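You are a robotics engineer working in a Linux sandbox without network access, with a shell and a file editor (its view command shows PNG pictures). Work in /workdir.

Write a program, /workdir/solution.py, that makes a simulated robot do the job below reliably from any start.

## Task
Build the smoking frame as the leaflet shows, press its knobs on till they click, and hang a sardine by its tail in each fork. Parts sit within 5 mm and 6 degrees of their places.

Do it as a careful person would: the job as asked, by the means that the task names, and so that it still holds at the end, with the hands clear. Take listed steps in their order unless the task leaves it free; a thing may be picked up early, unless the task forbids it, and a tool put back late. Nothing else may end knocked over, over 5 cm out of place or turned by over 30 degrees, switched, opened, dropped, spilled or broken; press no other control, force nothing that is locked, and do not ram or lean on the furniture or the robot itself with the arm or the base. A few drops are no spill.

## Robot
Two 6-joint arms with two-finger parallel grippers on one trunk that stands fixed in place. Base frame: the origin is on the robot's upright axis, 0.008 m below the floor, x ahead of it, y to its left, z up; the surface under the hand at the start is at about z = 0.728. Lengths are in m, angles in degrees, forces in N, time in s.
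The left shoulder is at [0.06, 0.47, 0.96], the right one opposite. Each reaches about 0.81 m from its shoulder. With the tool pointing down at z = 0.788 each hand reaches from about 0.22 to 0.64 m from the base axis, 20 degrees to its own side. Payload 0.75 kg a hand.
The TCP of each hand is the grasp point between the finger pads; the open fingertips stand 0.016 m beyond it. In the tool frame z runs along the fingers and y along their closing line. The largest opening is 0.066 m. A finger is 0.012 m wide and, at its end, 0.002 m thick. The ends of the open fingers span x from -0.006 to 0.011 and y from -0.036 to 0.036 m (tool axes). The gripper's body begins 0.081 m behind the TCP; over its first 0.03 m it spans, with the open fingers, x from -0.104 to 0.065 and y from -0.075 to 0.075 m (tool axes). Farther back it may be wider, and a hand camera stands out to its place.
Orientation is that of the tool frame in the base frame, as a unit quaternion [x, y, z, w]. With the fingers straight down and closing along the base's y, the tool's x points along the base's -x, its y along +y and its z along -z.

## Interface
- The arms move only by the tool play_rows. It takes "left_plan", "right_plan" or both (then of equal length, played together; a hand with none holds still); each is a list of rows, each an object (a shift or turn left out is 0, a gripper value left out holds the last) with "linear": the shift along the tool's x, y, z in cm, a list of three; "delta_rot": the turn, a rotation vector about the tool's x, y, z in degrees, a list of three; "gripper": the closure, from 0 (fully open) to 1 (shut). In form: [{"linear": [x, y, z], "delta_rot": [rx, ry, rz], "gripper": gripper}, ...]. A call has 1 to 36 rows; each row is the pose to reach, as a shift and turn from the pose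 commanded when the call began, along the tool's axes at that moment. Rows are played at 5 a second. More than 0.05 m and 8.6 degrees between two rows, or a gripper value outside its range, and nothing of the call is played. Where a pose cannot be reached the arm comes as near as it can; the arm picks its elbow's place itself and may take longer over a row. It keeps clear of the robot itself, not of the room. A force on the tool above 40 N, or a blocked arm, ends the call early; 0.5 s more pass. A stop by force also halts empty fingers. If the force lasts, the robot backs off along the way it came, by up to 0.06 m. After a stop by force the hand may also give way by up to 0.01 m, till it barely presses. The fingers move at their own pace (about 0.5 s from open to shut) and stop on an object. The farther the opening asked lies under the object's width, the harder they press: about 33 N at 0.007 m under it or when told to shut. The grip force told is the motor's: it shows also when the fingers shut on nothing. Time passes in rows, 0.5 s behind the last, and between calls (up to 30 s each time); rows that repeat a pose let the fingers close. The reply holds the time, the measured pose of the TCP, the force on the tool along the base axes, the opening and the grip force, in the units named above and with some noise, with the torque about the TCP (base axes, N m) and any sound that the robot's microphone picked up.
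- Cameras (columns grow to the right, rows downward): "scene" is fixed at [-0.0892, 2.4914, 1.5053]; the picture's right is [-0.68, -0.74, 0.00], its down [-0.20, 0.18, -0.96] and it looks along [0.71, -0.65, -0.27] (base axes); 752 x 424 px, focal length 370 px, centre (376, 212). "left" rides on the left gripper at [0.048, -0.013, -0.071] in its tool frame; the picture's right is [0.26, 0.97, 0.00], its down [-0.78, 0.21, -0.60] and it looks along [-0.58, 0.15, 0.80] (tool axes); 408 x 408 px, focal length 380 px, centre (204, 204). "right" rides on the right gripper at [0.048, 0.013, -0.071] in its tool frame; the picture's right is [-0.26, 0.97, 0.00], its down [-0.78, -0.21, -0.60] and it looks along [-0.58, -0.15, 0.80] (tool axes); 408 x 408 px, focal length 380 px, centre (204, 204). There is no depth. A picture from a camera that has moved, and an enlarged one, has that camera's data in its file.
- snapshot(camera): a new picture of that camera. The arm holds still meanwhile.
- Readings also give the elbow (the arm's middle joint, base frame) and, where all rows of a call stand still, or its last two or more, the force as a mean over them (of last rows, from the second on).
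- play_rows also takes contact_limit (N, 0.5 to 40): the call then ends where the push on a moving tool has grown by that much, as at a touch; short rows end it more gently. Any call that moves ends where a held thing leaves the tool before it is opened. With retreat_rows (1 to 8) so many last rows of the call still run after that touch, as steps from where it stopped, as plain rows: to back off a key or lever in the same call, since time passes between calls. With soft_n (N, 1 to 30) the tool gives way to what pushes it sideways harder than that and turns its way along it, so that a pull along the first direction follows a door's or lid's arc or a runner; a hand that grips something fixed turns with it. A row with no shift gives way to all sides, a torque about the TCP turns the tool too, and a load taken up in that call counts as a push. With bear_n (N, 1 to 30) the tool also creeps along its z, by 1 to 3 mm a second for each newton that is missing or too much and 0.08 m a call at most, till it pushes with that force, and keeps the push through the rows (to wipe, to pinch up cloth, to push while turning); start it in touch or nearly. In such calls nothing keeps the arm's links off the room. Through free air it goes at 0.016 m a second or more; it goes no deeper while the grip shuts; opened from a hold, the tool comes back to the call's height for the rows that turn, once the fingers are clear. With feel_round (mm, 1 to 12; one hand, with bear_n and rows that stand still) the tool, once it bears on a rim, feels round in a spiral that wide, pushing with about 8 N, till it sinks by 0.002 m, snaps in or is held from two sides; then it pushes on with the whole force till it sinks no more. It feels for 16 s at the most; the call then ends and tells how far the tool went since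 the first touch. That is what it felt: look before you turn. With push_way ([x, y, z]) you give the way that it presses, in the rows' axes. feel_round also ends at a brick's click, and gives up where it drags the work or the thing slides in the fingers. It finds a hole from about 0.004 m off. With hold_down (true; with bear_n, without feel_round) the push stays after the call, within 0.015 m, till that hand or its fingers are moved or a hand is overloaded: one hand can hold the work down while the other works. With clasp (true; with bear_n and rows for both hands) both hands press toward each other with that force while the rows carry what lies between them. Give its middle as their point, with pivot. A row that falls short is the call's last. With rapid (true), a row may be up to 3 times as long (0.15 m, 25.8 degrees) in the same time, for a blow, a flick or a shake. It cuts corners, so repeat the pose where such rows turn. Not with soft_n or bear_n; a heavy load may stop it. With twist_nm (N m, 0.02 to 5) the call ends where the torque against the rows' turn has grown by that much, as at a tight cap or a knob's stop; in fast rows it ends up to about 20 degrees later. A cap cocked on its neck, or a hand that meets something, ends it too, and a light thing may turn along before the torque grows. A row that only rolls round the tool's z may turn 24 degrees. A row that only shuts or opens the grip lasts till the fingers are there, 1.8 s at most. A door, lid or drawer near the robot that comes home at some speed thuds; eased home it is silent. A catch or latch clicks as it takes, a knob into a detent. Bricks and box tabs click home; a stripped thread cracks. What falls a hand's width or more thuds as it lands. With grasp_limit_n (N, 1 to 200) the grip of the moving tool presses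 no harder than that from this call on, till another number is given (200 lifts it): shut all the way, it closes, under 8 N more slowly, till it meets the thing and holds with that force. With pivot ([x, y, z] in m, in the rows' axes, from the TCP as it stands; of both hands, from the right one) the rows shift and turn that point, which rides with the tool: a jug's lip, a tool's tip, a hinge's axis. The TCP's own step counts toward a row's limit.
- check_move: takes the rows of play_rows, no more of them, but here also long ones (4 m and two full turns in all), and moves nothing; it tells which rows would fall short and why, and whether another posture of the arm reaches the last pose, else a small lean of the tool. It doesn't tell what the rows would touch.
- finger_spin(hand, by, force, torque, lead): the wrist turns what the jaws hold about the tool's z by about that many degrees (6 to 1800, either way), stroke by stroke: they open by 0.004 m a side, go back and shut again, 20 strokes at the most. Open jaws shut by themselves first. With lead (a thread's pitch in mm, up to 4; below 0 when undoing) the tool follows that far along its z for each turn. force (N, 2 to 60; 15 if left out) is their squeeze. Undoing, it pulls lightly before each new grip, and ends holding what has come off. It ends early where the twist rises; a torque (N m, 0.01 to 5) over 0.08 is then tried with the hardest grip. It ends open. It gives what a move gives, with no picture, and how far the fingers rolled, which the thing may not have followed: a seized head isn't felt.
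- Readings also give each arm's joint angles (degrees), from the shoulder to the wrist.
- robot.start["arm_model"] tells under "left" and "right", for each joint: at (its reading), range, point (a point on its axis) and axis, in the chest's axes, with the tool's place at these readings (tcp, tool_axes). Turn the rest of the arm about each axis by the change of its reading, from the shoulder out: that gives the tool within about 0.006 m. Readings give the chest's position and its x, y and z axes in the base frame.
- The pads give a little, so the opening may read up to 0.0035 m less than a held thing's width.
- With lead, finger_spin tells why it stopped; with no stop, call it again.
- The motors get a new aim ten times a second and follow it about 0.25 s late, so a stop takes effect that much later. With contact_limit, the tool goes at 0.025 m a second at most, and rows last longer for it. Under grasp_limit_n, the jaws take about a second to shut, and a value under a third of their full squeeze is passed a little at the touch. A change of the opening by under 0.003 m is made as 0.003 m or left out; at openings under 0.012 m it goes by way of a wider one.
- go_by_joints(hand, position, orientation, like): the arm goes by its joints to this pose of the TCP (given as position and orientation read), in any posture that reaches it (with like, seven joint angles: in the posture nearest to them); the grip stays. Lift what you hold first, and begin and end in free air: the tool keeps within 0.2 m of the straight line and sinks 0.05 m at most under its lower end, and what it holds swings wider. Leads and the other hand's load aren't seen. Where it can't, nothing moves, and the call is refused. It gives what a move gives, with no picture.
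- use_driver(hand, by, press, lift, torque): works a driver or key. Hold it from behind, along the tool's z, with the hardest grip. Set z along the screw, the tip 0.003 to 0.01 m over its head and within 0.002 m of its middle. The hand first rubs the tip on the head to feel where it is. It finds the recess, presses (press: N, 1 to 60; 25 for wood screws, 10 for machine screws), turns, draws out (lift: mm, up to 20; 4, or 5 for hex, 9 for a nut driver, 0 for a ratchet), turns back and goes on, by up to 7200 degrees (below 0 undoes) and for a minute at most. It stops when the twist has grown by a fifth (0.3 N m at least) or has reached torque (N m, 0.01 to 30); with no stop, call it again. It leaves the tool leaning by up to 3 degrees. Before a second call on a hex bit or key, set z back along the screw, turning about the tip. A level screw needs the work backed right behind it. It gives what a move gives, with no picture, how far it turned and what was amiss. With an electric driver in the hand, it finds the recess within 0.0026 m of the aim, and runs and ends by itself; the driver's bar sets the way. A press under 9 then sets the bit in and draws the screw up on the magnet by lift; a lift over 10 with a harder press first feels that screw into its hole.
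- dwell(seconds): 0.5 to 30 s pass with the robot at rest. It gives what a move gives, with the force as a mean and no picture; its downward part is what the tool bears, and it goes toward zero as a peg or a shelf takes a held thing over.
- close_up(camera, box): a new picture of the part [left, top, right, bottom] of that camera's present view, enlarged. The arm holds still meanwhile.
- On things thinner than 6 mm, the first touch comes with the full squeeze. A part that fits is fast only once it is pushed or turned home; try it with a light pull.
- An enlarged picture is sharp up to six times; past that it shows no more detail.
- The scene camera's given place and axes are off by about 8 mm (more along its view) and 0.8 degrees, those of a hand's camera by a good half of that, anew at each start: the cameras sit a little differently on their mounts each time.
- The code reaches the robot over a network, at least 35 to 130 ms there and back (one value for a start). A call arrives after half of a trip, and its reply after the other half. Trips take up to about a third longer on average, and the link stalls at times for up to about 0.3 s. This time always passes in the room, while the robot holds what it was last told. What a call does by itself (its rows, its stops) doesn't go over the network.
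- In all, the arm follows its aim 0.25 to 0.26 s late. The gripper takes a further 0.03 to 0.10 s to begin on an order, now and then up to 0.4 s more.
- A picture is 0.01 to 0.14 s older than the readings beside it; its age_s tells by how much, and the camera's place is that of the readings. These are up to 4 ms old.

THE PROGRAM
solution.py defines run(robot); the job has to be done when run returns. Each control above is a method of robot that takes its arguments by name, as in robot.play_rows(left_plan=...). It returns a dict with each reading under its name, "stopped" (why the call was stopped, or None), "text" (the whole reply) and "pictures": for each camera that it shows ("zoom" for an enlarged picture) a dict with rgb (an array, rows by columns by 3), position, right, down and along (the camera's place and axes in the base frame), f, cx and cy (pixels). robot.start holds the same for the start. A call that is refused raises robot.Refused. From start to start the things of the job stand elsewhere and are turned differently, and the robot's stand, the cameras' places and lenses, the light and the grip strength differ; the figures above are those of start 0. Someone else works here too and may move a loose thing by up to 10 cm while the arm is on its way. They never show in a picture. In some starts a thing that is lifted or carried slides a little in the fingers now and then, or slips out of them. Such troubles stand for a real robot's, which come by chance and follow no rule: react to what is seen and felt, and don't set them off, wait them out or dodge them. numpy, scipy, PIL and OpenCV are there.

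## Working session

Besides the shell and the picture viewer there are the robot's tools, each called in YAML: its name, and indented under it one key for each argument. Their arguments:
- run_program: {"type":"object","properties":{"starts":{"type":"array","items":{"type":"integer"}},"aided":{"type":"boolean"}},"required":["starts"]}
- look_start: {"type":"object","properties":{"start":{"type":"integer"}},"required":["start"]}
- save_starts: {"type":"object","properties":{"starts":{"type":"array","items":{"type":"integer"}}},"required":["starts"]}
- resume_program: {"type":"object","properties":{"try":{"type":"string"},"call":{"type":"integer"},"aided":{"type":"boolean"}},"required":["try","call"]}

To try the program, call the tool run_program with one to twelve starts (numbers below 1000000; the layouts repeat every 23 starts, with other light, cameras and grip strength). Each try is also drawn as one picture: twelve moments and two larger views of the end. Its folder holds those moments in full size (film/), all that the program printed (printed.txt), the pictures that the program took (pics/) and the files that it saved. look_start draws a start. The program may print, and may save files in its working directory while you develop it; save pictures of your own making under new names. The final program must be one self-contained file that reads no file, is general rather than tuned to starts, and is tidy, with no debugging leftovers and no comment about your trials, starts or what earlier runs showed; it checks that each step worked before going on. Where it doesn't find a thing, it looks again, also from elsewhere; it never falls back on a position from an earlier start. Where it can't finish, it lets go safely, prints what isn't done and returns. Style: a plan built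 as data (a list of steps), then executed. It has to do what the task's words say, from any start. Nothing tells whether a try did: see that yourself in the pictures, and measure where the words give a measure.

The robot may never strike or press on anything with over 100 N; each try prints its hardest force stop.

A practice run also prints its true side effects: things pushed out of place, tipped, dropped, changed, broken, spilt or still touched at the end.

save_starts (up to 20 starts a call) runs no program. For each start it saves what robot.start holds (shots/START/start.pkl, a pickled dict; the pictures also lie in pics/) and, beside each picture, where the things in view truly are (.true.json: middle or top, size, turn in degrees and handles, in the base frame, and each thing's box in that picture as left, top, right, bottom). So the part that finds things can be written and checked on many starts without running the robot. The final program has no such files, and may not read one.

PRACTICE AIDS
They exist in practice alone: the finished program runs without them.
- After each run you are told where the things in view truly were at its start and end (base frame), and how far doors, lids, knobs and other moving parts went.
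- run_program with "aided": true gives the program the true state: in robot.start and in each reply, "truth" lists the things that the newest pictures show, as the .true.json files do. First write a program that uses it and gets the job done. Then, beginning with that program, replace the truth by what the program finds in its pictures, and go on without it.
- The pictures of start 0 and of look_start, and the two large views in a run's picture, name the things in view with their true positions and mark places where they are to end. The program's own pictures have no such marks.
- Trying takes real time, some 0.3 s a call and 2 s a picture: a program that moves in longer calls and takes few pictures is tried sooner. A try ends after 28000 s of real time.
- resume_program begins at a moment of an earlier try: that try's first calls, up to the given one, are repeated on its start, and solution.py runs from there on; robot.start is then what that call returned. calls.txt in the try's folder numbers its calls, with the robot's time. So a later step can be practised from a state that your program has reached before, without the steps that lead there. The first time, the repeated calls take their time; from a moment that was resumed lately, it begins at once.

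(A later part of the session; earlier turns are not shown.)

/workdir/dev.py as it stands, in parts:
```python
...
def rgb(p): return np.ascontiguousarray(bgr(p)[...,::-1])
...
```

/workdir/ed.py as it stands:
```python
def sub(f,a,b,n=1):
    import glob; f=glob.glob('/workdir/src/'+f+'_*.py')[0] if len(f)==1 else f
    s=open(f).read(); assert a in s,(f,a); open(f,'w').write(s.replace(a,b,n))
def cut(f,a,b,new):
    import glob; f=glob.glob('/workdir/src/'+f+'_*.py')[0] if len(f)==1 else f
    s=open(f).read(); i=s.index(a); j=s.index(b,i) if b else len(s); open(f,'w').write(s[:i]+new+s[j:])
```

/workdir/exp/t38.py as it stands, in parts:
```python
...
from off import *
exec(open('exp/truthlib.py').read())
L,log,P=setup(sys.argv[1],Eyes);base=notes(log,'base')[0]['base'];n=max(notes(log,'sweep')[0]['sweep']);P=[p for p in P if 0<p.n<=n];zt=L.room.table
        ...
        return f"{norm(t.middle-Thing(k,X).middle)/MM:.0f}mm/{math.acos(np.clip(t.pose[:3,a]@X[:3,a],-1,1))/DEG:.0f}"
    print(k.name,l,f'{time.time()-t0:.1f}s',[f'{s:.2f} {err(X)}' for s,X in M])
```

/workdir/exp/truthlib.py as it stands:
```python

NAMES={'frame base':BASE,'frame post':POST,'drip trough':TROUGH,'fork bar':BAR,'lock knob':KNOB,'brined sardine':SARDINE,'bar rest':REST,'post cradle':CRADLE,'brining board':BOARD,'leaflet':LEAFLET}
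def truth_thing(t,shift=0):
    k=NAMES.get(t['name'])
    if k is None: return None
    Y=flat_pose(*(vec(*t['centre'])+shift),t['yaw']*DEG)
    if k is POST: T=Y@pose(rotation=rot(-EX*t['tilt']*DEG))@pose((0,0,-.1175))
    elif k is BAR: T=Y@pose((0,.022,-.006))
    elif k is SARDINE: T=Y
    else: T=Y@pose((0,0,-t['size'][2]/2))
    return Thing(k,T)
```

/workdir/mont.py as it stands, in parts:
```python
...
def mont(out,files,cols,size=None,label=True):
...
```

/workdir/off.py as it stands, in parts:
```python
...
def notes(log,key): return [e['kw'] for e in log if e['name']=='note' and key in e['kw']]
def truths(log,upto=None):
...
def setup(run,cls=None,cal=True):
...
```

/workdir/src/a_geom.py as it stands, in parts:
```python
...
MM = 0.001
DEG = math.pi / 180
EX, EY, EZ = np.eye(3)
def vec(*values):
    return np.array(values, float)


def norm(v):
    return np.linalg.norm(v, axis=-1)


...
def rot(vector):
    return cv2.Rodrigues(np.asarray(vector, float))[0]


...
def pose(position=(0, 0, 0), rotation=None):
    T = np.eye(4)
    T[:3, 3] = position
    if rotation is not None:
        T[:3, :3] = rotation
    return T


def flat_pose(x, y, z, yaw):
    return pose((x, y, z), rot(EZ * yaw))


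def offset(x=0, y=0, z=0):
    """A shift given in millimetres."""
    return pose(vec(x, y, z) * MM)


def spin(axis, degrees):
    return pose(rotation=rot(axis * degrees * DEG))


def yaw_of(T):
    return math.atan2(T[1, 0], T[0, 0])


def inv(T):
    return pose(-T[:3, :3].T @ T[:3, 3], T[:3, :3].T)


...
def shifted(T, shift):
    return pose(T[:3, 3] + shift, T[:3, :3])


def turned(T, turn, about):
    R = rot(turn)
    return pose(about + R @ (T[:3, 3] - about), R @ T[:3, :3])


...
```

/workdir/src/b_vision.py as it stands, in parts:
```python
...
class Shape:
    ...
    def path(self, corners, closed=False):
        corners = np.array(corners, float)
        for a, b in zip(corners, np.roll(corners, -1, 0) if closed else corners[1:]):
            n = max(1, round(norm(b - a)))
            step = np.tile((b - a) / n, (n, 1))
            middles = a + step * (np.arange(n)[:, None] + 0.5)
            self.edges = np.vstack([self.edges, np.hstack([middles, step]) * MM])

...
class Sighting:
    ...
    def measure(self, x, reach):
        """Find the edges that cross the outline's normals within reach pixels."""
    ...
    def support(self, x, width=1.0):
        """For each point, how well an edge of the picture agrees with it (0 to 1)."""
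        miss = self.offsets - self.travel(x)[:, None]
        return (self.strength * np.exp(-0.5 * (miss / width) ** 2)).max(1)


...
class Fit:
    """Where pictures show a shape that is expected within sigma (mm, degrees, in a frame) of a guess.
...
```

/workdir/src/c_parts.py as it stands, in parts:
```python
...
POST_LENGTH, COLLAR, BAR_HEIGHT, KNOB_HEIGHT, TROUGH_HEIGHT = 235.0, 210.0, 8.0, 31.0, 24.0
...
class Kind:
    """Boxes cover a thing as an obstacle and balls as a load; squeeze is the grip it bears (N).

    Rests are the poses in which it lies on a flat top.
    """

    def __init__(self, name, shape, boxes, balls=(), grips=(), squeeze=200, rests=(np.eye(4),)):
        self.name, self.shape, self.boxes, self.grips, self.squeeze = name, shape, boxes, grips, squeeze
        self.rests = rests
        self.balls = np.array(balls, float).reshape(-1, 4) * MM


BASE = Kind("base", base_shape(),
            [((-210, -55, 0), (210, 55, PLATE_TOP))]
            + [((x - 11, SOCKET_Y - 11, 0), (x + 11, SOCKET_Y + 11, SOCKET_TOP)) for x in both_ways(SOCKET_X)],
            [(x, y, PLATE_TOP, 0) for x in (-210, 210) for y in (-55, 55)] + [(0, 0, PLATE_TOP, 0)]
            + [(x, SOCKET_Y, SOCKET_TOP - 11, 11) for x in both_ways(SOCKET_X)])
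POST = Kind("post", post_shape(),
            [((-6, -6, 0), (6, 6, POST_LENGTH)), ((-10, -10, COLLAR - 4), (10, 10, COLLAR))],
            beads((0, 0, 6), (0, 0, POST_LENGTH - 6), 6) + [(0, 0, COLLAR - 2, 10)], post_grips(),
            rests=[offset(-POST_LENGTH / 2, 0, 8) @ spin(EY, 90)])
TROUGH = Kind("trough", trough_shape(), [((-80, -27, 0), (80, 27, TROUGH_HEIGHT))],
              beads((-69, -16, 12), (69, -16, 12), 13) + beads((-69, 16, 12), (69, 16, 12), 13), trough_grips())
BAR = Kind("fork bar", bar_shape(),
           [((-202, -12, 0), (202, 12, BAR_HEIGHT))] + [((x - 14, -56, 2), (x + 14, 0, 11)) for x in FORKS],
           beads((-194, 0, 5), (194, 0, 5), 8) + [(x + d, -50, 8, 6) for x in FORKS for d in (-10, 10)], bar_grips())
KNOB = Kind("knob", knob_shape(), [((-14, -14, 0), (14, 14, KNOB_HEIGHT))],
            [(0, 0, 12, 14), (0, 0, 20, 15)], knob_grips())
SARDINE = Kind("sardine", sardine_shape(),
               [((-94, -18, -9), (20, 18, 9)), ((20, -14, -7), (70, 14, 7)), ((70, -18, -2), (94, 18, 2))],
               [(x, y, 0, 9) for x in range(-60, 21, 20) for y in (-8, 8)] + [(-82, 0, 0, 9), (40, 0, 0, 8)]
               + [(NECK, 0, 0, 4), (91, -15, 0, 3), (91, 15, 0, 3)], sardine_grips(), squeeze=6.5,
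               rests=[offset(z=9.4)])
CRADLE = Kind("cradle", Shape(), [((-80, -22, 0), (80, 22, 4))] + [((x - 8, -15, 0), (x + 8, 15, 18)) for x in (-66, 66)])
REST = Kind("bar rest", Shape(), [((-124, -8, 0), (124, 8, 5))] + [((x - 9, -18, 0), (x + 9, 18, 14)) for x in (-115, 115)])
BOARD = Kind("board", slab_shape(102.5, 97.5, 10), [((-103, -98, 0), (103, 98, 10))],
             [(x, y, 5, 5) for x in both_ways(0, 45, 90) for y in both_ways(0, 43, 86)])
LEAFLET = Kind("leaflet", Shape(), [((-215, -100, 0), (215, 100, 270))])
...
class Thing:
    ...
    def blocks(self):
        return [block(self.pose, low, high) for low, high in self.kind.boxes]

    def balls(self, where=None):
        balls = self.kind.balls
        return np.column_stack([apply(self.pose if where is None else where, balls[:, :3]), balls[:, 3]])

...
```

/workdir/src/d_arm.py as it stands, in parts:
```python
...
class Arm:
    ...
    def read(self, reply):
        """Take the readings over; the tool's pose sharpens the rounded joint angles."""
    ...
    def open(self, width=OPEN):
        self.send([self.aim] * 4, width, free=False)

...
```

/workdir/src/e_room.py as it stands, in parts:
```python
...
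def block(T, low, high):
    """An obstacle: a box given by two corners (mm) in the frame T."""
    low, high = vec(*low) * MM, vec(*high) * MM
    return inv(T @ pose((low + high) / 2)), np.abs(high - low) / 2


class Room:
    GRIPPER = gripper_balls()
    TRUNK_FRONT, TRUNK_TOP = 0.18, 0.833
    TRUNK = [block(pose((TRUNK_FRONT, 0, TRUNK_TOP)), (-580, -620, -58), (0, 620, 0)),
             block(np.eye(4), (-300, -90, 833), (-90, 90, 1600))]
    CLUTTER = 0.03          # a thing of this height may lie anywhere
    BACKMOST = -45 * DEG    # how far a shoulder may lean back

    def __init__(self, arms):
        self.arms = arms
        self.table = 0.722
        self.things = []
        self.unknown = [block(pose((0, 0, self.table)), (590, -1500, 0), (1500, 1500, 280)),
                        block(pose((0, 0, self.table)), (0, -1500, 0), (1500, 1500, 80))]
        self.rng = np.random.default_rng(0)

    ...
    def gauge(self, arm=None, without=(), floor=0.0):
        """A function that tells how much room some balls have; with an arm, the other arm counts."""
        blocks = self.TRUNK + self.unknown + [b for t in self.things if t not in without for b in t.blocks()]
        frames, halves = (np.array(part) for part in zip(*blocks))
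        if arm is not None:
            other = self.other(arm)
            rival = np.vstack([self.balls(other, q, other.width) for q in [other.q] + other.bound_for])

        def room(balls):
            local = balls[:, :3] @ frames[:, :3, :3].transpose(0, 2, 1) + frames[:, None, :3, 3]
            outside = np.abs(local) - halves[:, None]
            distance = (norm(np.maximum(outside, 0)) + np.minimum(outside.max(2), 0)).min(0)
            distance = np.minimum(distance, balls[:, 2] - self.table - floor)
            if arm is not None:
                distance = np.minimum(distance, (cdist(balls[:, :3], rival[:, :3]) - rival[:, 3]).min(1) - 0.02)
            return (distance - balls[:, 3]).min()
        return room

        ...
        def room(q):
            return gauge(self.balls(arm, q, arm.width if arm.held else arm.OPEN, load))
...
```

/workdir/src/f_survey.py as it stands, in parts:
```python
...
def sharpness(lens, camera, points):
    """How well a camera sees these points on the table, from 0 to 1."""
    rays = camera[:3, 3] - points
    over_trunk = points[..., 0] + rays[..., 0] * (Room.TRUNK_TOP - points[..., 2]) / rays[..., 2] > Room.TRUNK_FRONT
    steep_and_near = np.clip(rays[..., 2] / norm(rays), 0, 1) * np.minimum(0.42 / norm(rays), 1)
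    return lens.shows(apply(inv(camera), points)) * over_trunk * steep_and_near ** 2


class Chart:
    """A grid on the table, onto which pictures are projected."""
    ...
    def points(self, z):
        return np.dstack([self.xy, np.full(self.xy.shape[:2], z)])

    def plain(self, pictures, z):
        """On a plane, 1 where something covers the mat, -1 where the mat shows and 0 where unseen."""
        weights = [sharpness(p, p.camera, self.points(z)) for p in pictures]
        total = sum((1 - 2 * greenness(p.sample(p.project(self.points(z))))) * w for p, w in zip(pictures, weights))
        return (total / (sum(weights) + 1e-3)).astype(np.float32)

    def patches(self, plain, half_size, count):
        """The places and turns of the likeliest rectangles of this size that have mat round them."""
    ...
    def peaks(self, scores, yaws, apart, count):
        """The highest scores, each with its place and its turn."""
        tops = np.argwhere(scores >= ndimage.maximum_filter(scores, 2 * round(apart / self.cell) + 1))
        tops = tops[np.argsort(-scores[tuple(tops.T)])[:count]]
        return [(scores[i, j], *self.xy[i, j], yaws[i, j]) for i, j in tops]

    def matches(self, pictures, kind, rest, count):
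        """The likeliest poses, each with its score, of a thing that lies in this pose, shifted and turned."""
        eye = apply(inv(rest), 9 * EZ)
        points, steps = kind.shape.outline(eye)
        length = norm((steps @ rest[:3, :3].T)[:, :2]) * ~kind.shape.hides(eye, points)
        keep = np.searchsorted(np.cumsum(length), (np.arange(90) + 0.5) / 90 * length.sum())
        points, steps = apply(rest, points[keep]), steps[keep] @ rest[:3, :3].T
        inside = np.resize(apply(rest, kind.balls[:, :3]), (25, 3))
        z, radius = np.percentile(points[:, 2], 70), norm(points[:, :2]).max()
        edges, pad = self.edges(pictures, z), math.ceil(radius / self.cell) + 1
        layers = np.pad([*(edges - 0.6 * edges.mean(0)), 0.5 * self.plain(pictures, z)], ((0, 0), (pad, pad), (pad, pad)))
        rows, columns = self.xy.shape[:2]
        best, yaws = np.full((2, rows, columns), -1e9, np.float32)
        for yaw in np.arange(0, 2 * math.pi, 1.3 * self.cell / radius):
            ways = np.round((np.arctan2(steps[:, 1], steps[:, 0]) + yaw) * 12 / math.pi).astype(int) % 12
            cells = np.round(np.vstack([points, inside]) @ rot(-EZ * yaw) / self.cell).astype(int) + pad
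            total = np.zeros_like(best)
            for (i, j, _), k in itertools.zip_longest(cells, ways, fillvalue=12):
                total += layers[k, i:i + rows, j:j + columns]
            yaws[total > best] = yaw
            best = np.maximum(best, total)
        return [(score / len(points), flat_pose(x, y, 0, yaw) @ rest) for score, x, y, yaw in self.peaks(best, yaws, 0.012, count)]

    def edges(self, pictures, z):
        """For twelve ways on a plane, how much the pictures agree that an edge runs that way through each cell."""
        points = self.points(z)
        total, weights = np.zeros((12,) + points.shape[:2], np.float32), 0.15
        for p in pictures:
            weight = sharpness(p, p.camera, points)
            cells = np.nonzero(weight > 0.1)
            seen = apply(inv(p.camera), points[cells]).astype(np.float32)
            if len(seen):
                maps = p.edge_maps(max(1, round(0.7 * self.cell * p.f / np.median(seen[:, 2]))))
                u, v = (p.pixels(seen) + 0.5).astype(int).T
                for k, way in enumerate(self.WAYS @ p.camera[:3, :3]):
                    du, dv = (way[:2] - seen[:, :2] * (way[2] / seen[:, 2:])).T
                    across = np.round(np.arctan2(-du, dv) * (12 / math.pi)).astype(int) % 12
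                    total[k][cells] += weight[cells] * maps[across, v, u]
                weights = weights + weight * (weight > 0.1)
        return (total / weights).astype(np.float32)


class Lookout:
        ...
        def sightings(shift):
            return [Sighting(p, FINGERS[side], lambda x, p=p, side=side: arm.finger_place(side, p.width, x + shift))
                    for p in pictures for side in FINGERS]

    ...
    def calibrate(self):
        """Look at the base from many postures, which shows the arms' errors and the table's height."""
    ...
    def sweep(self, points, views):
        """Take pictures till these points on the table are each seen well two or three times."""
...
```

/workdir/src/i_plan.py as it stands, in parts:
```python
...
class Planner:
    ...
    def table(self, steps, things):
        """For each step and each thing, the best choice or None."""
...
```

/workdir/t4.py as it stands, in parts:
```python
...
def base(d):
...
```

View /workdir/my/a.png

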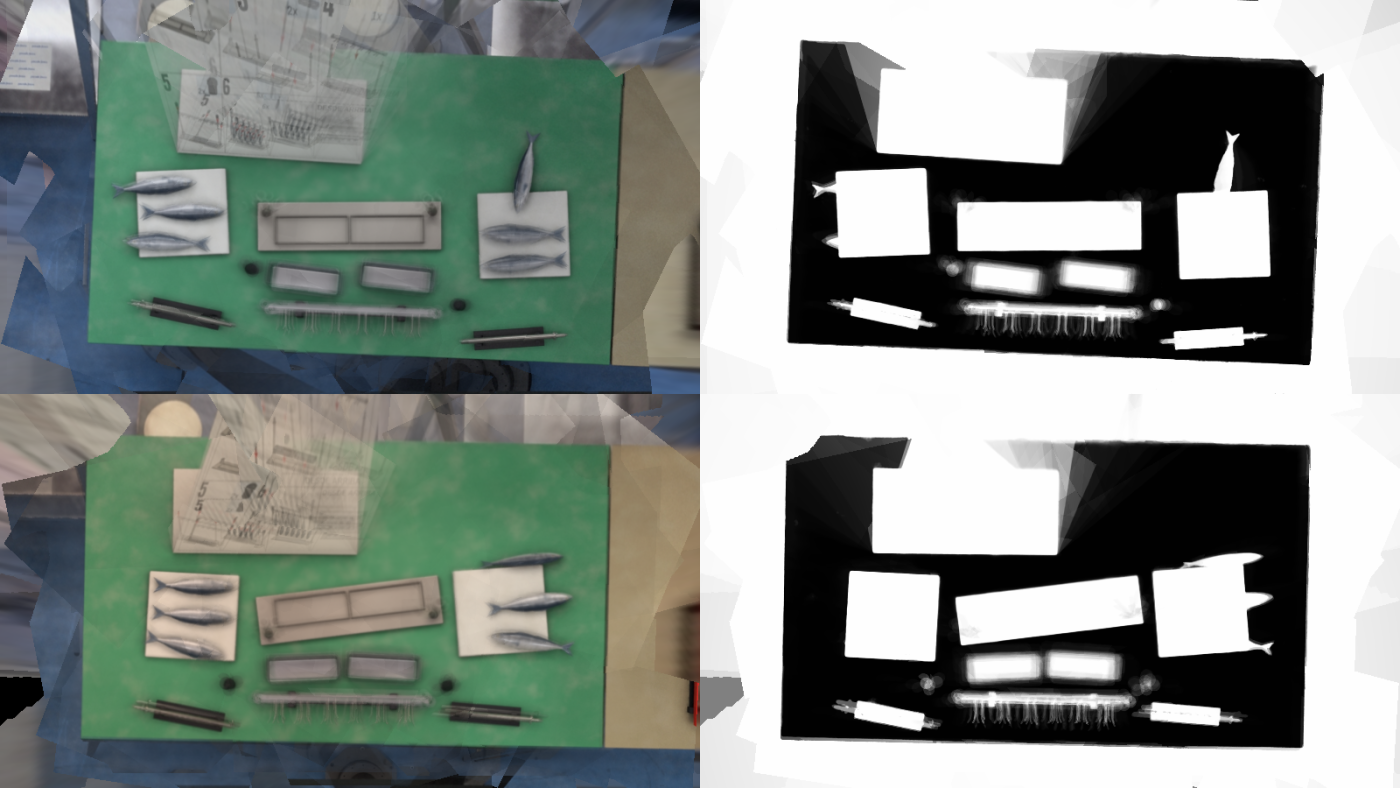

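```bash
cd /workdir && python3 - <<'EOF'
from ed import *
sub('f','''    def matches(self, pictures, kind, rest, count):
        """The likeliest poses, each with its score, of a thing that lies in this pose, shifted and turned."""''','''    def matches(self, pictures, kind, rest, allowed, count):
        """The likeliest poses, each with its score, of a thing that rests so, turned, on an allowed cell."""''')
sub('f','''        return [(score / len(points), flat_pose(x, y, 0, yaw) @ rest) for score, x, y, yaw in self.peaks(best, yaws, 0.012, count)]''','''        peaks = self.peaks(best / len(points) - ~allowed, yaws, 0.012, count)
        return [(score, flat_pose(x, y, 0, yaw) @ rest) for score, x, y, yaw in peaks]''')
sub('e','''class Room:''','''def distances(blocks, points):
    """How far each point is from the nearest of the blocks; below zero inside one."""
    frames, halves = blocks
    local = points @ frames[:, :3, :3].transpose(0, 2, 1) + frames[:, None, :3, 3]
    outside = np.abs(local) - halves[:, None]
    return (norm(np.maximum(outside, 0)) + np.minimum(outside.max(2), 0)).min(0)


def bundle(blocks):
    return [np.array(part) for part in zip(*blocks)]


class Room:''')
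cut('e','''        blocks = self.TRUNK + self.unknown''','''        if arm is not None:
            other''','''        blocks = bundle(self.TRUNK + self.unknown + [b for t in self.things if t not in without for b in t.blocks()])
''')
cut('e','''            local = balls[:, :3] @ frames''','''            if arm is not None:
                distance''','''            distance = np.minimum(distances(blocks, balls[:, :3]), balls[:, 2] - self.table - floor)
''')
EOF
cat > exp/t39.py <<'EOF'
import sys; sys.path.insert(0,'/workdir')
from off import *
exec(open('exp/truthlib.py').read())
L,log,P=setup(sys.argv[1],Eyes);base=notes(log,'base')[0]['base'];n=max(notes(log,'sweep')[0]['sweep']);ALL=[p for p in P if 0<p.n<=n];zt=L.room.table
T=truths(log,n);sh=base[:3,3]-truth_thing(next(t for t in T if t['name']=='frame base')).pose[:3,3];T=[t for t in(truth_thing(t,sh) for t in T) if t]
P=[p for p in ALL if p.n in notes(log,'sweep')[0]['sweep']]
C=Chart((0.15,-1.1),(1.1,1.1),0.005);plain=C.plain(ALL,zt)
green=ndimage.binary_opening(plain<-0.5,iterations=3);lab,k=ndimage.label(green);big=lab==1+np.argmax(np.bincount(lab.ravel())[1:])
(x,y),(a,b),ang=cv2.minAreaRect(C.xy[big].astype(np.float32));print('mat',x,y,a,b,ang)
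mat=block(flat_pose(x,y,zt,ang*DEG),(-a*500,-b*500,-999),(a*500,b*500,999))
on=distances(bundle([mat]),C.points(zt).reshape(-1,3)).reshape(plain.shape)<0
lf=C.patches(plain*on,vec(.21,.095),3);print(lf,[ (t.pose[:3,3],yaw_of(t.pose)) for t in T if t.kind is LEAFLET])
R=L.room;R.things=[Thing(BASE,base),Thing(LEAFLET,flat_pose(*lf[0][:2],zt,lf[0][2]))]
C=Chart((0.2,base[1,3]-.65),(.92,base[1,3]+.65),0.003)
for k,lifts,c in((BOARD,[0],2),(BAR,[14],1),(TROUGH,[0],2),(POST,[10],2),(KNOB,[0],2),(SARDINE,[10,2],6)):
  for l in lifts:
    pts=C.points(zt+(l+9)*MM).reshape(-1,3)
    allowed=((distances(bundle([mat]),pts)<-.015)&(distances(bundle([b for t in R.things for b in t.blocks()]),pts)>0)).reshape(C.xy.shape[:2])
    t0=time.time();M=C.matches(P,k,pose((0,0,zt+l*MM))@k.rests[0],allowed,c+3)
    def err(X): 
        t=min([t for t in T if t.kind is k],key=lambda t:norm(t.middle-Thing(k,X).middle));a=2 if k is POST else 0
        return f"{((Thing(k,X).middle-t.middle)/MM).round(1)}/{math.acos(np.clip(t.pose[:3,a]@X[:3,a],-1,1))/DEG:.0f}"
    print(k.name,l,f'{time.time()-t0:.1f}s')
    for s,X in M:
      o=f'  {s:.2f}'
      for flip in (0,math.pi)[:1+(k in(POST,SARDINE))]:
        th=Thing(k,X);th.pose=turned(X,EZ*flip,(X@inv(k.rests[0]))[:3,3]);t0=time.time()
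        ps=sorted(P,key=lambda p:-sharpness(p,p.camera,th.balls()[:,:3]).mean())[:4]
        F=Fit(k.shape,ps,th.pose,pose(th.middle),(4,4,3,3,3,3),[(t.kind.shape,t.pose) for t in R.things if t.kind.shape.solids])
        o+=f' | {F.score:.2f} {np.mean(F.scores):.2f} {err(F.pose)} {time.time()-t0:.1f}s'
      print(o)
  R.things+=[t for t in T if t.kind is k]
EOF
python3 exp/t39.py 021_start2
```

```text
mat 0.5987170934677124 0.130793958902359 1.1978555917739868 0.6974672079086304 88.8982925415039
[(np.float64(0.7800000000000006), np.float64(0.30999999999996986), np.float64(1.53588974175501)), (np.float64(0.5300000000000004), np.float64(0.37999999999996836), np.float64(1.4660765716752369)), (np.float64(0.5150000000000003), np.float64(0.1199999999999739), np.float64(1.6755160819145565))] [(array([0.781, 0.315, 0.725]), -1.5707963267948966)]
board 0 3.6s
  0.73 | 0.93 0.90 [ 0.6 -0.4 -2.2]/180 0.6s
  0.68 | 0.76 0.81 [-1.7 -0.3 -2. ]/1 0.6s
  0.49 | 0.42 0.57 [42.3 -2.1  2. ]/1 0.5s
  0.46 | 0.35 0.49 [ -45.4 -257.3    1.9]/8 0.5s
  0.39 | 0.03 0.41 [  1.  -37.6   0.5]/178 0.6s
fork bar 14 1.6s
  0.71 | 0.79 0.81 [1.4 1.1 0.9]/0 0.8s
  0.60 | 0.54 0.69 [  0.1 -56.8   1.4]/0 0.7s
  0.51 | 0.60 0.65 [ 2.4 59.   1.5]/0 0.7s
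  0.50 | 0.47 0.64 [  -1.  -114.6    1.5]/0 0.8s
trough 0 1.1s
  0.80 | 0.82 0.81 [0.3 0.3 1.1]/179 0.6s
  0.77 | 0.83 0.82 [-0.3  1.2 -0.1]/179 0.6s
  0.55 | 0.61 0.73 [147.8  -3.2  -3.6]/9 0.6s
  0.53 | 0.31 0.61 [  2.2 -22.9  -0.9]/1 0.7s
  0.53 | 0.04 0.53 [  3.7 -61.4  -1.6]/1 0.7s
post 10 1.3s
  0.60 | 0.08 0.57 [286.2 286.7  -5.5]/12 0.5s | 0.10 0.60 [284.8 296.7  -5.7]/168 0.5s
  0.59 | 0.08 0.63 [283.7 307.8  -5.4]/12 0.5s | 0.09 0.57 [282.  324.5  -6. ]/169 0.5s
  0.59 | 0.07 0.59 [280.4 333.8  -5.5]/12 0.6s | 0.07 0.57 [279.3 346.5  -5.6]/169 0.5s
  0.59 | 0.07 0.60 [ 279.9 -354.4   -6.1]/162 0.5s | 0.06 0.63 [ 278.1 -338.9   -5.3]/17 0.5s
  0.59 | 0.11 0.60 [288.3 267.6  -5.1]/12 0.6s | 0.09 0.67 [287.  278.1  -4.6]/168 0.6s
knob 0 0.9s
  0.63 | 0.68 0.59 [ 0.7  0.3 -0.5]/82 0.4s
  0.61 | 0.67 0.65 [-1.2  0.  -1.3]/166 0.4s
  0.43 | 0.40 0.38 [-33.8 -70.6  -3.2]/38 0.4s
  0.40 | 0.35 0.38 [ 194.2 -229.4    1.6]/62 0.4s
  0.38 | 0.28 0.30 [-39.2  52.3  -1.4]/82 0.3s
sardine 10 1.1s
  0.72 | 0.74 0.69 [-1.4 -0.4 -5.4]/2 0.5s | 0.32 0.43 [-2.2 -7.9  1. ]/169 0.5s
  0.70 | 0.69 0.64 [-0.5  0.9  4.3]/1 0.5s | 0.34 0.52 [ 9.  -3.2 -0.7]/172 0.4s
  0.69 | 0.68 0.70 [-1.9 -2.3 -1.6]/5 0.5s | 0.34 0.50 [-5.   6.3  2.4]/170 0.5s
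  0.68 | 0.77 0.73 [-2.4  0.4  0.2]/1 0.5s | 0.24 0.48 [ -3.  -25.5  -0.4]/176 0.6s
  0.67 | 0.69 0.68 [-1.6 -0.1 -4.5]/3 0.4s | 0.35 0.49 [ -4.7 -16.5   3.6]/172 0.4s
  0.57 | 0.28 0.57 [ 4.9 41.1  0. ]/178 0.5s | 0.27 0.52 [-1.2 26.4  2. ]/7 0.5s
  0.57 | 0.40 0.56 [-6.   0.3  4.5]/2 0.5s | 0.34 0.43 [-6.1 -1.5  3.6]/170 0.5s
  0.52 | 0.25 0.48 [ -0.8 -28.    2. ]/176 0.6s | 0.39 0.59 [-5.5 -8.4  1.3]/2 0.5s
  0.47 | 0.24 0.41 [-157.8  111.4  -12.1]/176 0.4s | 0.24 0.22 [-171.4  117.1   -6.4]/3 0.3s
sardine 2 1.2s
  0.71 | 0.68 0.63 [  0.9  -2.5 -11.4]/1 0.4s | 0.31 0.50 [10.7 -6.6 -8.9]/173 0.4s
  0.70 | 0.75 0.70 [-1.3 -0.7 -9. ]/2 0.5s | 0.31 0.42 [-1.9 -7.2 -5.7]/169 0.5s
  0.66 | 0.68 0.68 [-1.6 -0.1 -7.5]/3 0.5s | 0.22 0.48 [-11.  -11.2  -7.7]/170 0.4s
  0.65 | 0.68 0.70 [-1.7 -2.8 -4.8]/5 0.5s | 0.33 0.50 [-4.9  6.3 -1.3]/170 0.5s
  0.65 | 0.77 0.73 [-2.1  0.6 -1.1]/1 0.6s | 0.35 0.46 [-3.7 -5.9 -2.7]/170 0.6s
  0.59 | 0.41 0.61 [-4.4 -4.6 -2.8]/1 0.5s | 0.36 0.44 [-3.5 -2.5 -2.8]/170 0.5s
  0.55 | 0.28 0.57 [ 5.2 41.3 -4.2]/178 0.5s | 0.25 0.52 [-0.9 27.5 -3.8]/7 0.5s
  0.53 | 0.25 0.48 [  1.4 -27.8  -4.1]/176 0.5s | 0.39 0.59 [-4.3 -8.3 -2.3]/2 0.5s
  0.52 | 0.24 0.51 [ -3.5 -38.8  -4.4]/179 0.5s | 0.47 0.59 [-2.4 -7.9 -2.7]/6 0.5s
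```

```bash
cd /workdir && cat >> src/g_eyes.py <<'EOF'


class Finder(Eyes):
    """Finds things whose places are not known."""

    # How many there are of each kind, and how high above the table they are kept (mm).
    STOCK = {BOARD: (2, 0), BAR: (1, 14), TROUGH: (2, 0), POST: (2, 10), KNOB: (2, 0), SARDINE: (6, 7)}
    HOLDERS = {BAR: (REST, np.eye(4)), POST: (CRADLE, offset(-12.5))}

    def mark_out(self, pictures):
        """Find the mat and the leaflet's stand on it; whatever lies well beyond the mat is kept clear of."""
        room, chart = self.room, Chart((0.15, -1.1), (1.1, 1.1), 0.005)
        plain = chart.plain(pictures, room.table)
        labels, _ = ndimage.label(ndimage.binary_opening(plain < -0.5, iterations=3))
        green = labels == 1 + np.argmax(np.bincount(labels.ravel())[1:])
        centre, size, angle = cv2.minAreaRect(chart.xy[green].astype(np.float32))
        mat, half = flat_pose(*centre, room.table, angle * DEG), vec(*size) / 2 / MM
        room.mat = bundle([block(mat, (*-half, -999), (*half, 999))])
        room.unknown = [block(mat @ spin(EZ, 90 * k), (half[k % 2] + 120, -1500, 0), (2000, 1500, 280))
                        for k in range(4) if (mat @ spin(EZ, 90 * k))[0, 0] > -0.7]
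        (x, y, yaw), = chart.patches(plain * (chart.distances(room.mat, room.table) < 0), vec(0.21, 0.095), 1)
        room.things.append(Thing(LEAFLET, flat_pose(x, y, room.table, yaw)))

    def examine(self, kind, where, pictures):
        """A thing as the pictures show it near this pose, and the score of that."""
        thing = Thing(kind, where)
        views = sorted(pictures, key=lambda p: -sharpness(p, p.camera, thing.balls()[:, :3]).mean())[:7]
        screens = [(t.kind.shape, t.pose) for t in self.room.things if t.kind.shape.solids]
        fit = Fit(kind.shape, views, where, pose(thing.middle, where[:3, :3]), (4, 4, 4) + kind.sway, screens)
        thing.pose = fit.pose
        return fit.score, thing

    def search(self, kind, rests, chart, pictures, count, anywhere=False):
        """Up to so many things of a kind, not known yet, that lie in one of the poses above the table."""
        room = self.room
        covers = [b for t in room.things if t.kind not in (BOARD, CRADLE, REST) for b in t.blocks()]
        allowed = (chart.distances(room.mat, room.table) < -0.012) & (anywhere | (chart.distances(bundle(covers), room.table + 0.01) > 0.012))
        guesses = [where for rest in rests for where in chart.matches(pictures, kind, shifted(rest, room.table * EZ), allowed, count + 2)]
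        found = []
        for score, thing in sorted((self.examine(kind, where, pictures) for where in guesses), key=lambda pair: -pair[0]):
            rivals = [b for t in room.things + found if t.kind not in (BOARD, CRADLE, REST) or t.kind is kind for b in t.blocks()]
            inside = np.mean(distances(bundle(rivals), thing.balls()[:, :3]) < 0)
            print('   ', kind.name, round(score, 2), round(inside, 2), thing.middle)  # DEBUG
            if score > 0.5 and inside < 0.2 and len(found) < count:
                found.append(thing)
        return found

    def survey(self):
        """Find everything on the table, with new looks for what is missing; returns the frame's base."""
        room = self.room
        base = Thing(BASE, self.calibrate())
        room.things.append(base)
        low, high = (0.2, base.pose[1, 3] - 0.68), (0.88, base.pose[1, 3] + 0.68)
        pictures = self.album[2:]
        for attempt in range(3):
            pictures += self.sweep(Chart(low, high, 0.03).points(room.table).reshape(-1, 3), 18)
            if attempt == 0:
                self.mark_out(pictures)
            if self.take_stock(Chart(low, high, 0.003), pictures):
                break
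        return base

    def take_stock(self, chart, pictures):
        """Add the things that the pictures show, with their holders; True if none is missing."""
        room, complete = self.room, True
        for kind, (count, height) in self.STOCK.items():
            missing = count - sum(t.kind is kind for t in room.things)
            found = self.search(kind, [offset(z=height) @ kind.rests[0]], chart, pictures, missing) if missing else []
            room.things += found
            complete = complete and len(found) == missing
            for thing in found if kind in self.HOLDERS else []:
                holder, place = self.HOLDERS[kind]
                level = thing.pose @ inv(kind.rests[0])
                room.things.append(Thing(holder, flat_pose(*level[:2, 3], room.table, yaw_of(level)) @ place))
        return complete
EOF
python3 - <<'EOF'
from ed import *
sub('f','''    def plain(self, pictures, z):''','''    def distances(self, blocks, z):
        return distances(blocks, self.points(z).reshape(-1, 3)).reshape(self.xy.shape[:2])

    def plain(self, pictures, z):''')
cut('f','''        best, yaws = np.full((2, rows, columns)''','''    def edges(self''','''        best, yaws = np.full((2, rows, columns), -1e9, np.float32)
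        for yaw in np.arange(0, 2 * math.pi, 1.3 * self.cell / radius):
            ways = np.round((np.arctan2(steps[:, 1], steps[:, 0]) + yaw) * 12 / math.pi).astype(int) % 12
            cells = np.round(np.vstack([points, inside]) @ rot(-EZ * yaw) / self.cell).astype(int) + pad
            total = np.zeros_like(best)
            for (i, j, _), k in itertools.zip_longest(cells, ways, fillvalue=12):
                total += layers[k, i:i + rows, j:j + columns]
            yaws[total > best] = yaw
            best = np.maximum(best, total)
        return [flat_pose(x, y, 0, yaw + turn) @ rest for _, x, y, yaw in self.peaks(best - 100 * ~allowed, yaws, 0.012, count)
                for turn in (0, math.pi)[:1 + (kind in (POST, SARDINE))]]

''')
sub('f','''The likeliest poses, each with its score, of a thing that rests so, turned, on an allowed cell.''','''The likeliest poses of a thing that rests so, turned, on an allowed cell; a slim one both ways round.''')
sub('c','''    Rests are the poses in which it lies on a flat top.
    """

    def __init__(self, name, shape, boxes, balls=(), grips=(), squeeze=200, rests=(np.eye(4),)):''','''    Rests are the poses in which it lies on a flat top, and sway is how far it may be turned out of them (degrees).
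    """

    def __init__(self, name, shape, boxes, balls=(), grips=(), squeeze=200, rests=(np.eye(4),), sway=(0.5, 0.5, 3)):''')
sub('c','''        self.rests = rests
''','''        self.rests, self.sway = rests, sway
''')
sub('c','''rests=[offset(-POST_LENGTH / 2, 0, 8) @ spin(EY, 90)])''','''rests=[offset(-POST_LENGTH / 2, 0, 8) @ spin(EY, 90)], sway=(2, 1, 0))''')
sub('c','''rests=[offset(z=9.4)])''','''rests=[offset(z=9.4)], sway=(16, 4, 3))''')
sub('e','''        self.things = []
''','''        self.things, self.mat = [], None
''')
EOF
cat > exp/t39.py <<'EOF'
import sys; sys.path.insert(0,'/workdir')
from off import *
exec(open('exp/truthlib.py').read())
L,log,P=setup(sys.argv[1],Finder);base=notes(log,'base')[0]['base'];n=max(notes(log,'sweep')[0]['sweep']);ALL=[p for p in P if 0<p.n<=n];zt=L.room.table
T=truths(log,n);sh=base[:3,3]-truth_thing(next(t for t in T if t['name']=='frame base')).pose[:3,3];TT=[t for t in T if t['name'] in NAMES];T=[truth_thing(t,sh) for t in TT]
R=L.room;R.things=[Thing(BASE,base)];t0=time.time();L.mark_out(ALL)
print(L.take_stock(Chart((0.2,base[1,3]-.68),(.88,base[1,3]+.68),0.003),ALL),time.time()-t0)
for th in R.things:
    k=th.kind;mid=lambda t:t.middle if len(k.balls) else t.pose[:3,3];c=[(t,u) for t,u in zip(T,TT) if t.kind is k]
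    if not c: print(k.name,'no truth');continue
    t,u=min(c,key=lambda t:norm(mid(t[0])-mid(th)));a=2 if k is POST else 0
    print(k.name,((mid(th)-mid(t))/MM).round(1),f'{math.acos(np.clip(t.pose[:3,a]@th.pose[:3,a],-1,1))/DEG:.1f}','pitch/roll',(np.arcsin(th.pose[2,:2])/DEG).round(1),'true tilt',u['tilt'],'z',round((th.pose[2,3]-zt)/MM,1),round((t.pose[2,3]-zt)/MM,1))
EOF
python3 exp/t39.py 021_start2 | grep -v '^    .* 0\.[0-3][0-9]* [01]'
```

```text
    board 0.94 0.0 [0.541 0.481 0.728]
    board 0.75 0.0 [ 0.553 -0.225  0.728]
    fork bar 0.57 0.85 [0.336 0.08  0.745]
    post 0.51 0.0 [0.545 0.5   0.739]
    post 0.44 0.0 [0.317 0.504 0.743]
    post 0.44 0.0 [0.476 0.502 0.742]
    knob 0.68 0.0 [ 0.382 -0.102  0.74 ]
    sardine 0.77 0.0 [ 0.567 -0.289  0.744]
    sardine 0.7 0.0 [ 0.48  -0.298  0.743]
    sardine 0.68 0.0 [0.606 0.479 0.744]
    sardine 0.62 0.0 [0.47  0.499 0.739]
    sardine 0.61 0.0 [ 0.665 -0.269  0.739]
    sardine 0.56 0.87 [ 0.478 -0.293  0.747]
    sardine 0.51 0.73 [ 0.667 -0.279  0.742]
    sardine 0.45 0.8 [ 0.671 -0.293  0.737]
    sardine 0.42 0.47 [ 0.563 -0.287  0.738]
False 50.999592304229736
base [-0.  0.  0.] 0.1 pitch/roll [0. 0.] true tilt 0 z 0.0 0.0
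leaflet [-0.7 -4.6  0. ] 178.0 pitch/roll [0. 0.] true tilt 0 z 0.0 0.0
board [ 0.7 -0.3 -2. ] 179.7 pitch/roll [-0.2  0. ] true tilt 0 z -2.5 -0.5
board [-1.7 -0.3 -2.1] 179.3 pitch/roll [ 0.2 -0.2] true tilt 0 z -2.6 -0.5
fork bar [0.8 1.2 0.6] 0.3 pitch/roll [-0.   2.1] true tilt 0 z 14.5 13.5
bar rest [2.  0.7 0.5] 0.3 pitch/roll [0. 0.] true tilt 0 z 0.0 -0.5
trough [-0.6  1.3  0.4] 179.6 pitch/roll [-0.2 -0.2] true tilt 0 z -0.1 -0.5
trough [0.2 0.1 0.4] 179.9 pitch/roll [-0.  -0.1] true tilt 0 z -0.1 -0.5
post [228.3  -2.4  -3.3] 6.8 pitch/roll [-88.9   0. ] true tilt 90 z 16.6 17.5
cradle [230.9  -3.1   0.5] 173.2 pitch/roll [0. 0.] true tilt 0 z 0.0 -0.5
knob [-1.4  0.6 -1. ] 93.7 pitch/roll [ 0. -0.] true tilt 0 z -1.0 0.0
knob [ 0.7  0.6 -0.6] 81.9 pitch/roll [0.  0.1] true tilt 0 z -0.6 0.0
sardine [-2.3  0.5  0. ] 1.5 pitch/roll [-1.4 -2. ] true tilt 1 z 18.6 18.5
sardine [-1.6 -0.5 -0.9] 2.4 pitch/roll [ -2.2 -11.1] true tilt 1 z 17.6 18.5
sardine [-0.6 -0.6 -0.1] 2.7 pitch/roll [-2.7 15.3] true tilt 1 z 18.4 18.5
sardine [-2.3 -0.5 -4.6] 1.3 pitch/roll [  0.5 -22.4] true tilt 1 z 13.9 18.5
sardine [-2.  -0.1  0.2] 0.5 pitch/roll [-0.5 31.5] true tilt 36 z 13.7 13.5
```

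```bash
cd /workdir && cat > exp/t40.py <<'EOF'
import sys; sys.path.insert(0,'/workdir')
from off import *
exec(open('exp/truthlib.py').read())
L,log,P=setup(sys.argv[1],Finder);base=notes(log,'base')[0]['base'];n=max(notes(log,'sweep')[0]['sweep']);ALL=[p for p in P if 0<p.n<=n];zt=L.room.table
T=truths(log,n);sh=base[:3,3]-truth_thing(next(t for t in T if t['name']=='frame base')).pose[:3,3];TT=[t for t in T if t['name'] in NAMES];T=[truth_thing(t,sh) for t in TT]
def crop(s,x,size=330,plain=False):
    s.measure(x,4);sup=s.support(x,1.5)
    if not len(s.at): return np.zeros((size,size,3),np.uint8)
    lo,hi=s.at.min(0)-8,s.at.max(0)+8;side=(hi-lo).max();c=(lo+hi-side)/2;k=size/side
    im=cv2.warpAffine(np.ascontiguousarray(s.picture.rgb[...,::-1]),np.array([[k,0,-k*c[0]],[0,k,-k*c[1]]]),(size,size),flags=cv2.INTER_CUBIC)
    for a,g in zip(s.at,sup):
        u,v=np.round((a-c)*k).astype(int)
        if not plain: im[v:v+2,u:u+2]=(0,255,255) if g>0.4 else (0,0,255)
    return im
out=[]
for t,u in zip(T,TT):
    if t.kind.name==sys.argv[2]:
        views=sorted(ALL,key=lambda p:-sharpness(p,p.camera,t.balls()[:,:3]).mean())[:7]
        F=Fit(t.kind.shape,views,t.pose,pose(t.middle,t.pose[:3,:3]),(4,4,4)+t.kind.sway);print(u['centre'],u['size'],u['tilt'],round(F.score,2),np.round(F.scores,2),(F.x[:6]/np.repeat((MM,DEG),3)).round(1))
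        out+=[crop(F.sightings[k],F.x) for k in eval(sys.argv[3])]
mont('my/a.png',out,4)
EOF
python3 exp/t40.py 021_start2 sardine 0,1
```

```text
[0.472, 0.502, 0.743] [0.187, 0.036, 0.019] 1 0.62 [0.75 0.74 0.79 0.59 0.59 0.47 0.6 ] [ -0.9   2.1  -4.6 -22.3  -0.2  -1.3]
[0.54, 0.485, 0.743] [0.187, 0.036, 0.019] 1 0.69 [0.7  0.75 0.72 0.76 0.63 0.59 0.29] [ 0.4  1.  -1.3 25.5  2.9 -1.2]
[0.606, 0.482, 0.743] [0.187, 0.036, 0.019] 1 0.65 [0.7  0.7  0.61 0.53 0.76 0.54 0.51] [ 0.  -0.1  1.8 -6.3  2.1  0.2]
[0.481, -0.295, 0.743] [0.187, 0.036, 0.019] 1 0.65 [0.73 0.72 0.72 0.73 0.6  0.64 0.44] [ -0.6  -4.3   1.3 -30.1   2.9   1. ]
[0.569, -0.287, 0.743] [0.187, 0.036, 0.019] 1 0.77 [0.75 0.71 0.78 0.66 0.7  0.72 0.62] [ 0.8  2.2  0.1 -2.1  1.4  0.4]
[0.666, -0.267, 0.738] [0.187, 0.036, 0.019] 36 0.61 [0.74 0.73 0.7  0.7  0.64 0.62 0.62] [ 0.   1.6 -1.1 30.9 -0.3  0.2]
```

View /workdir/my/a.png

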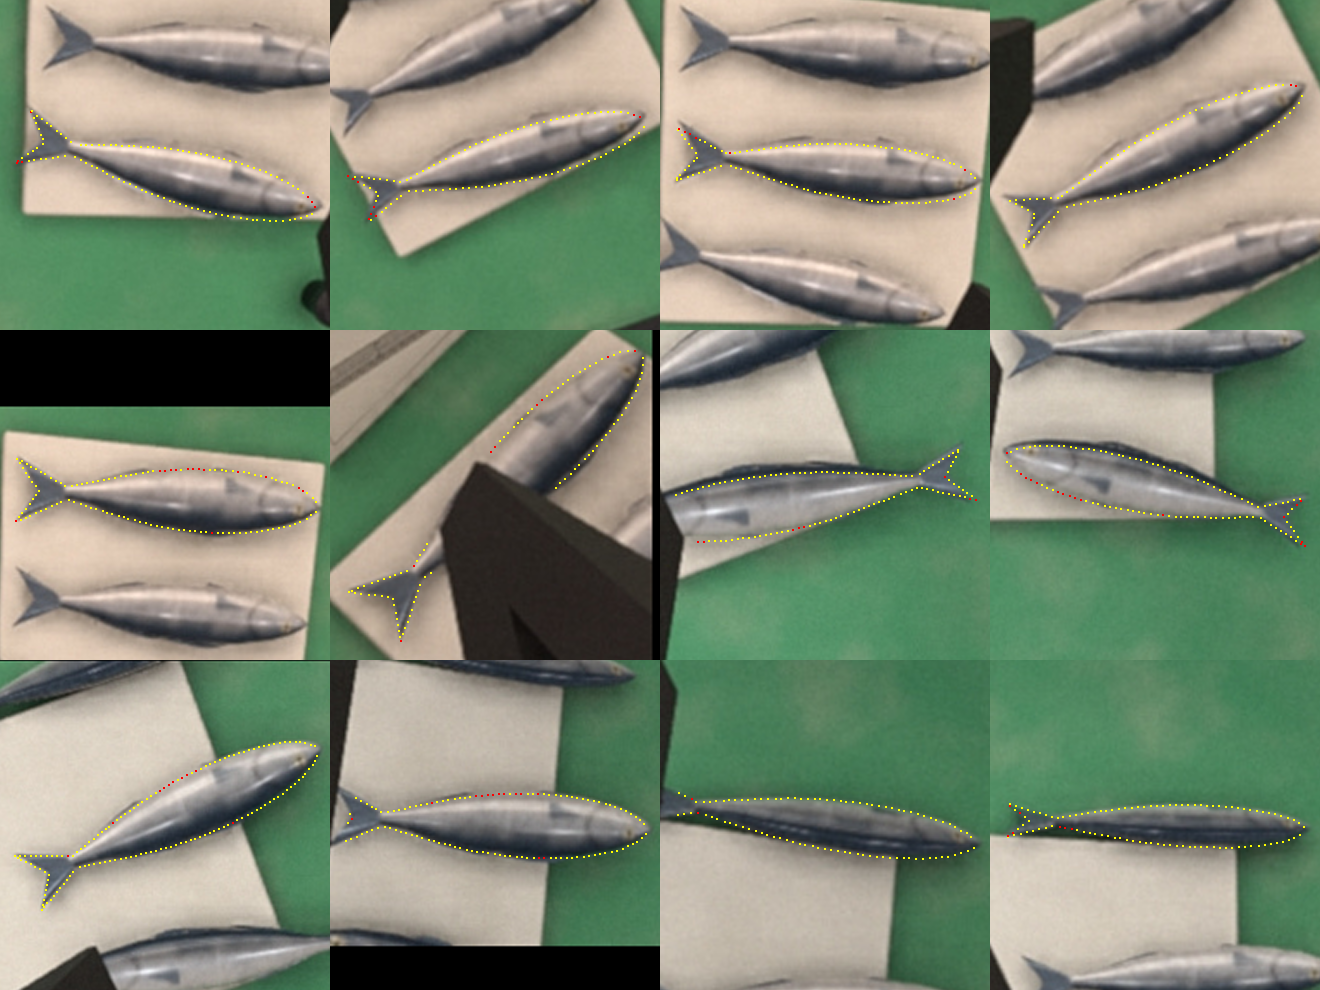

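```bash
cd /workdir && python3 exp/t40.py 021_start2 post 0,1,2,4
```

```text
[0.315, 0.501, 0.742] [0.02, 0.02, 0.235] 90 0.43 [0.71 0.64 0.52 0.39 0.52 0.47 0.  ] [0.2 0.1 1.  0.3 0.1 0. ]
[0.318, -0.201, 0.742] [0.02, 0.02, 0.235] 90 0.45 [0.75 0.54 0.47 0.69 0.43 0.58 0.43] [ 3.2 -1.4 -1.3 -0.6 -0.5  0. ]
```

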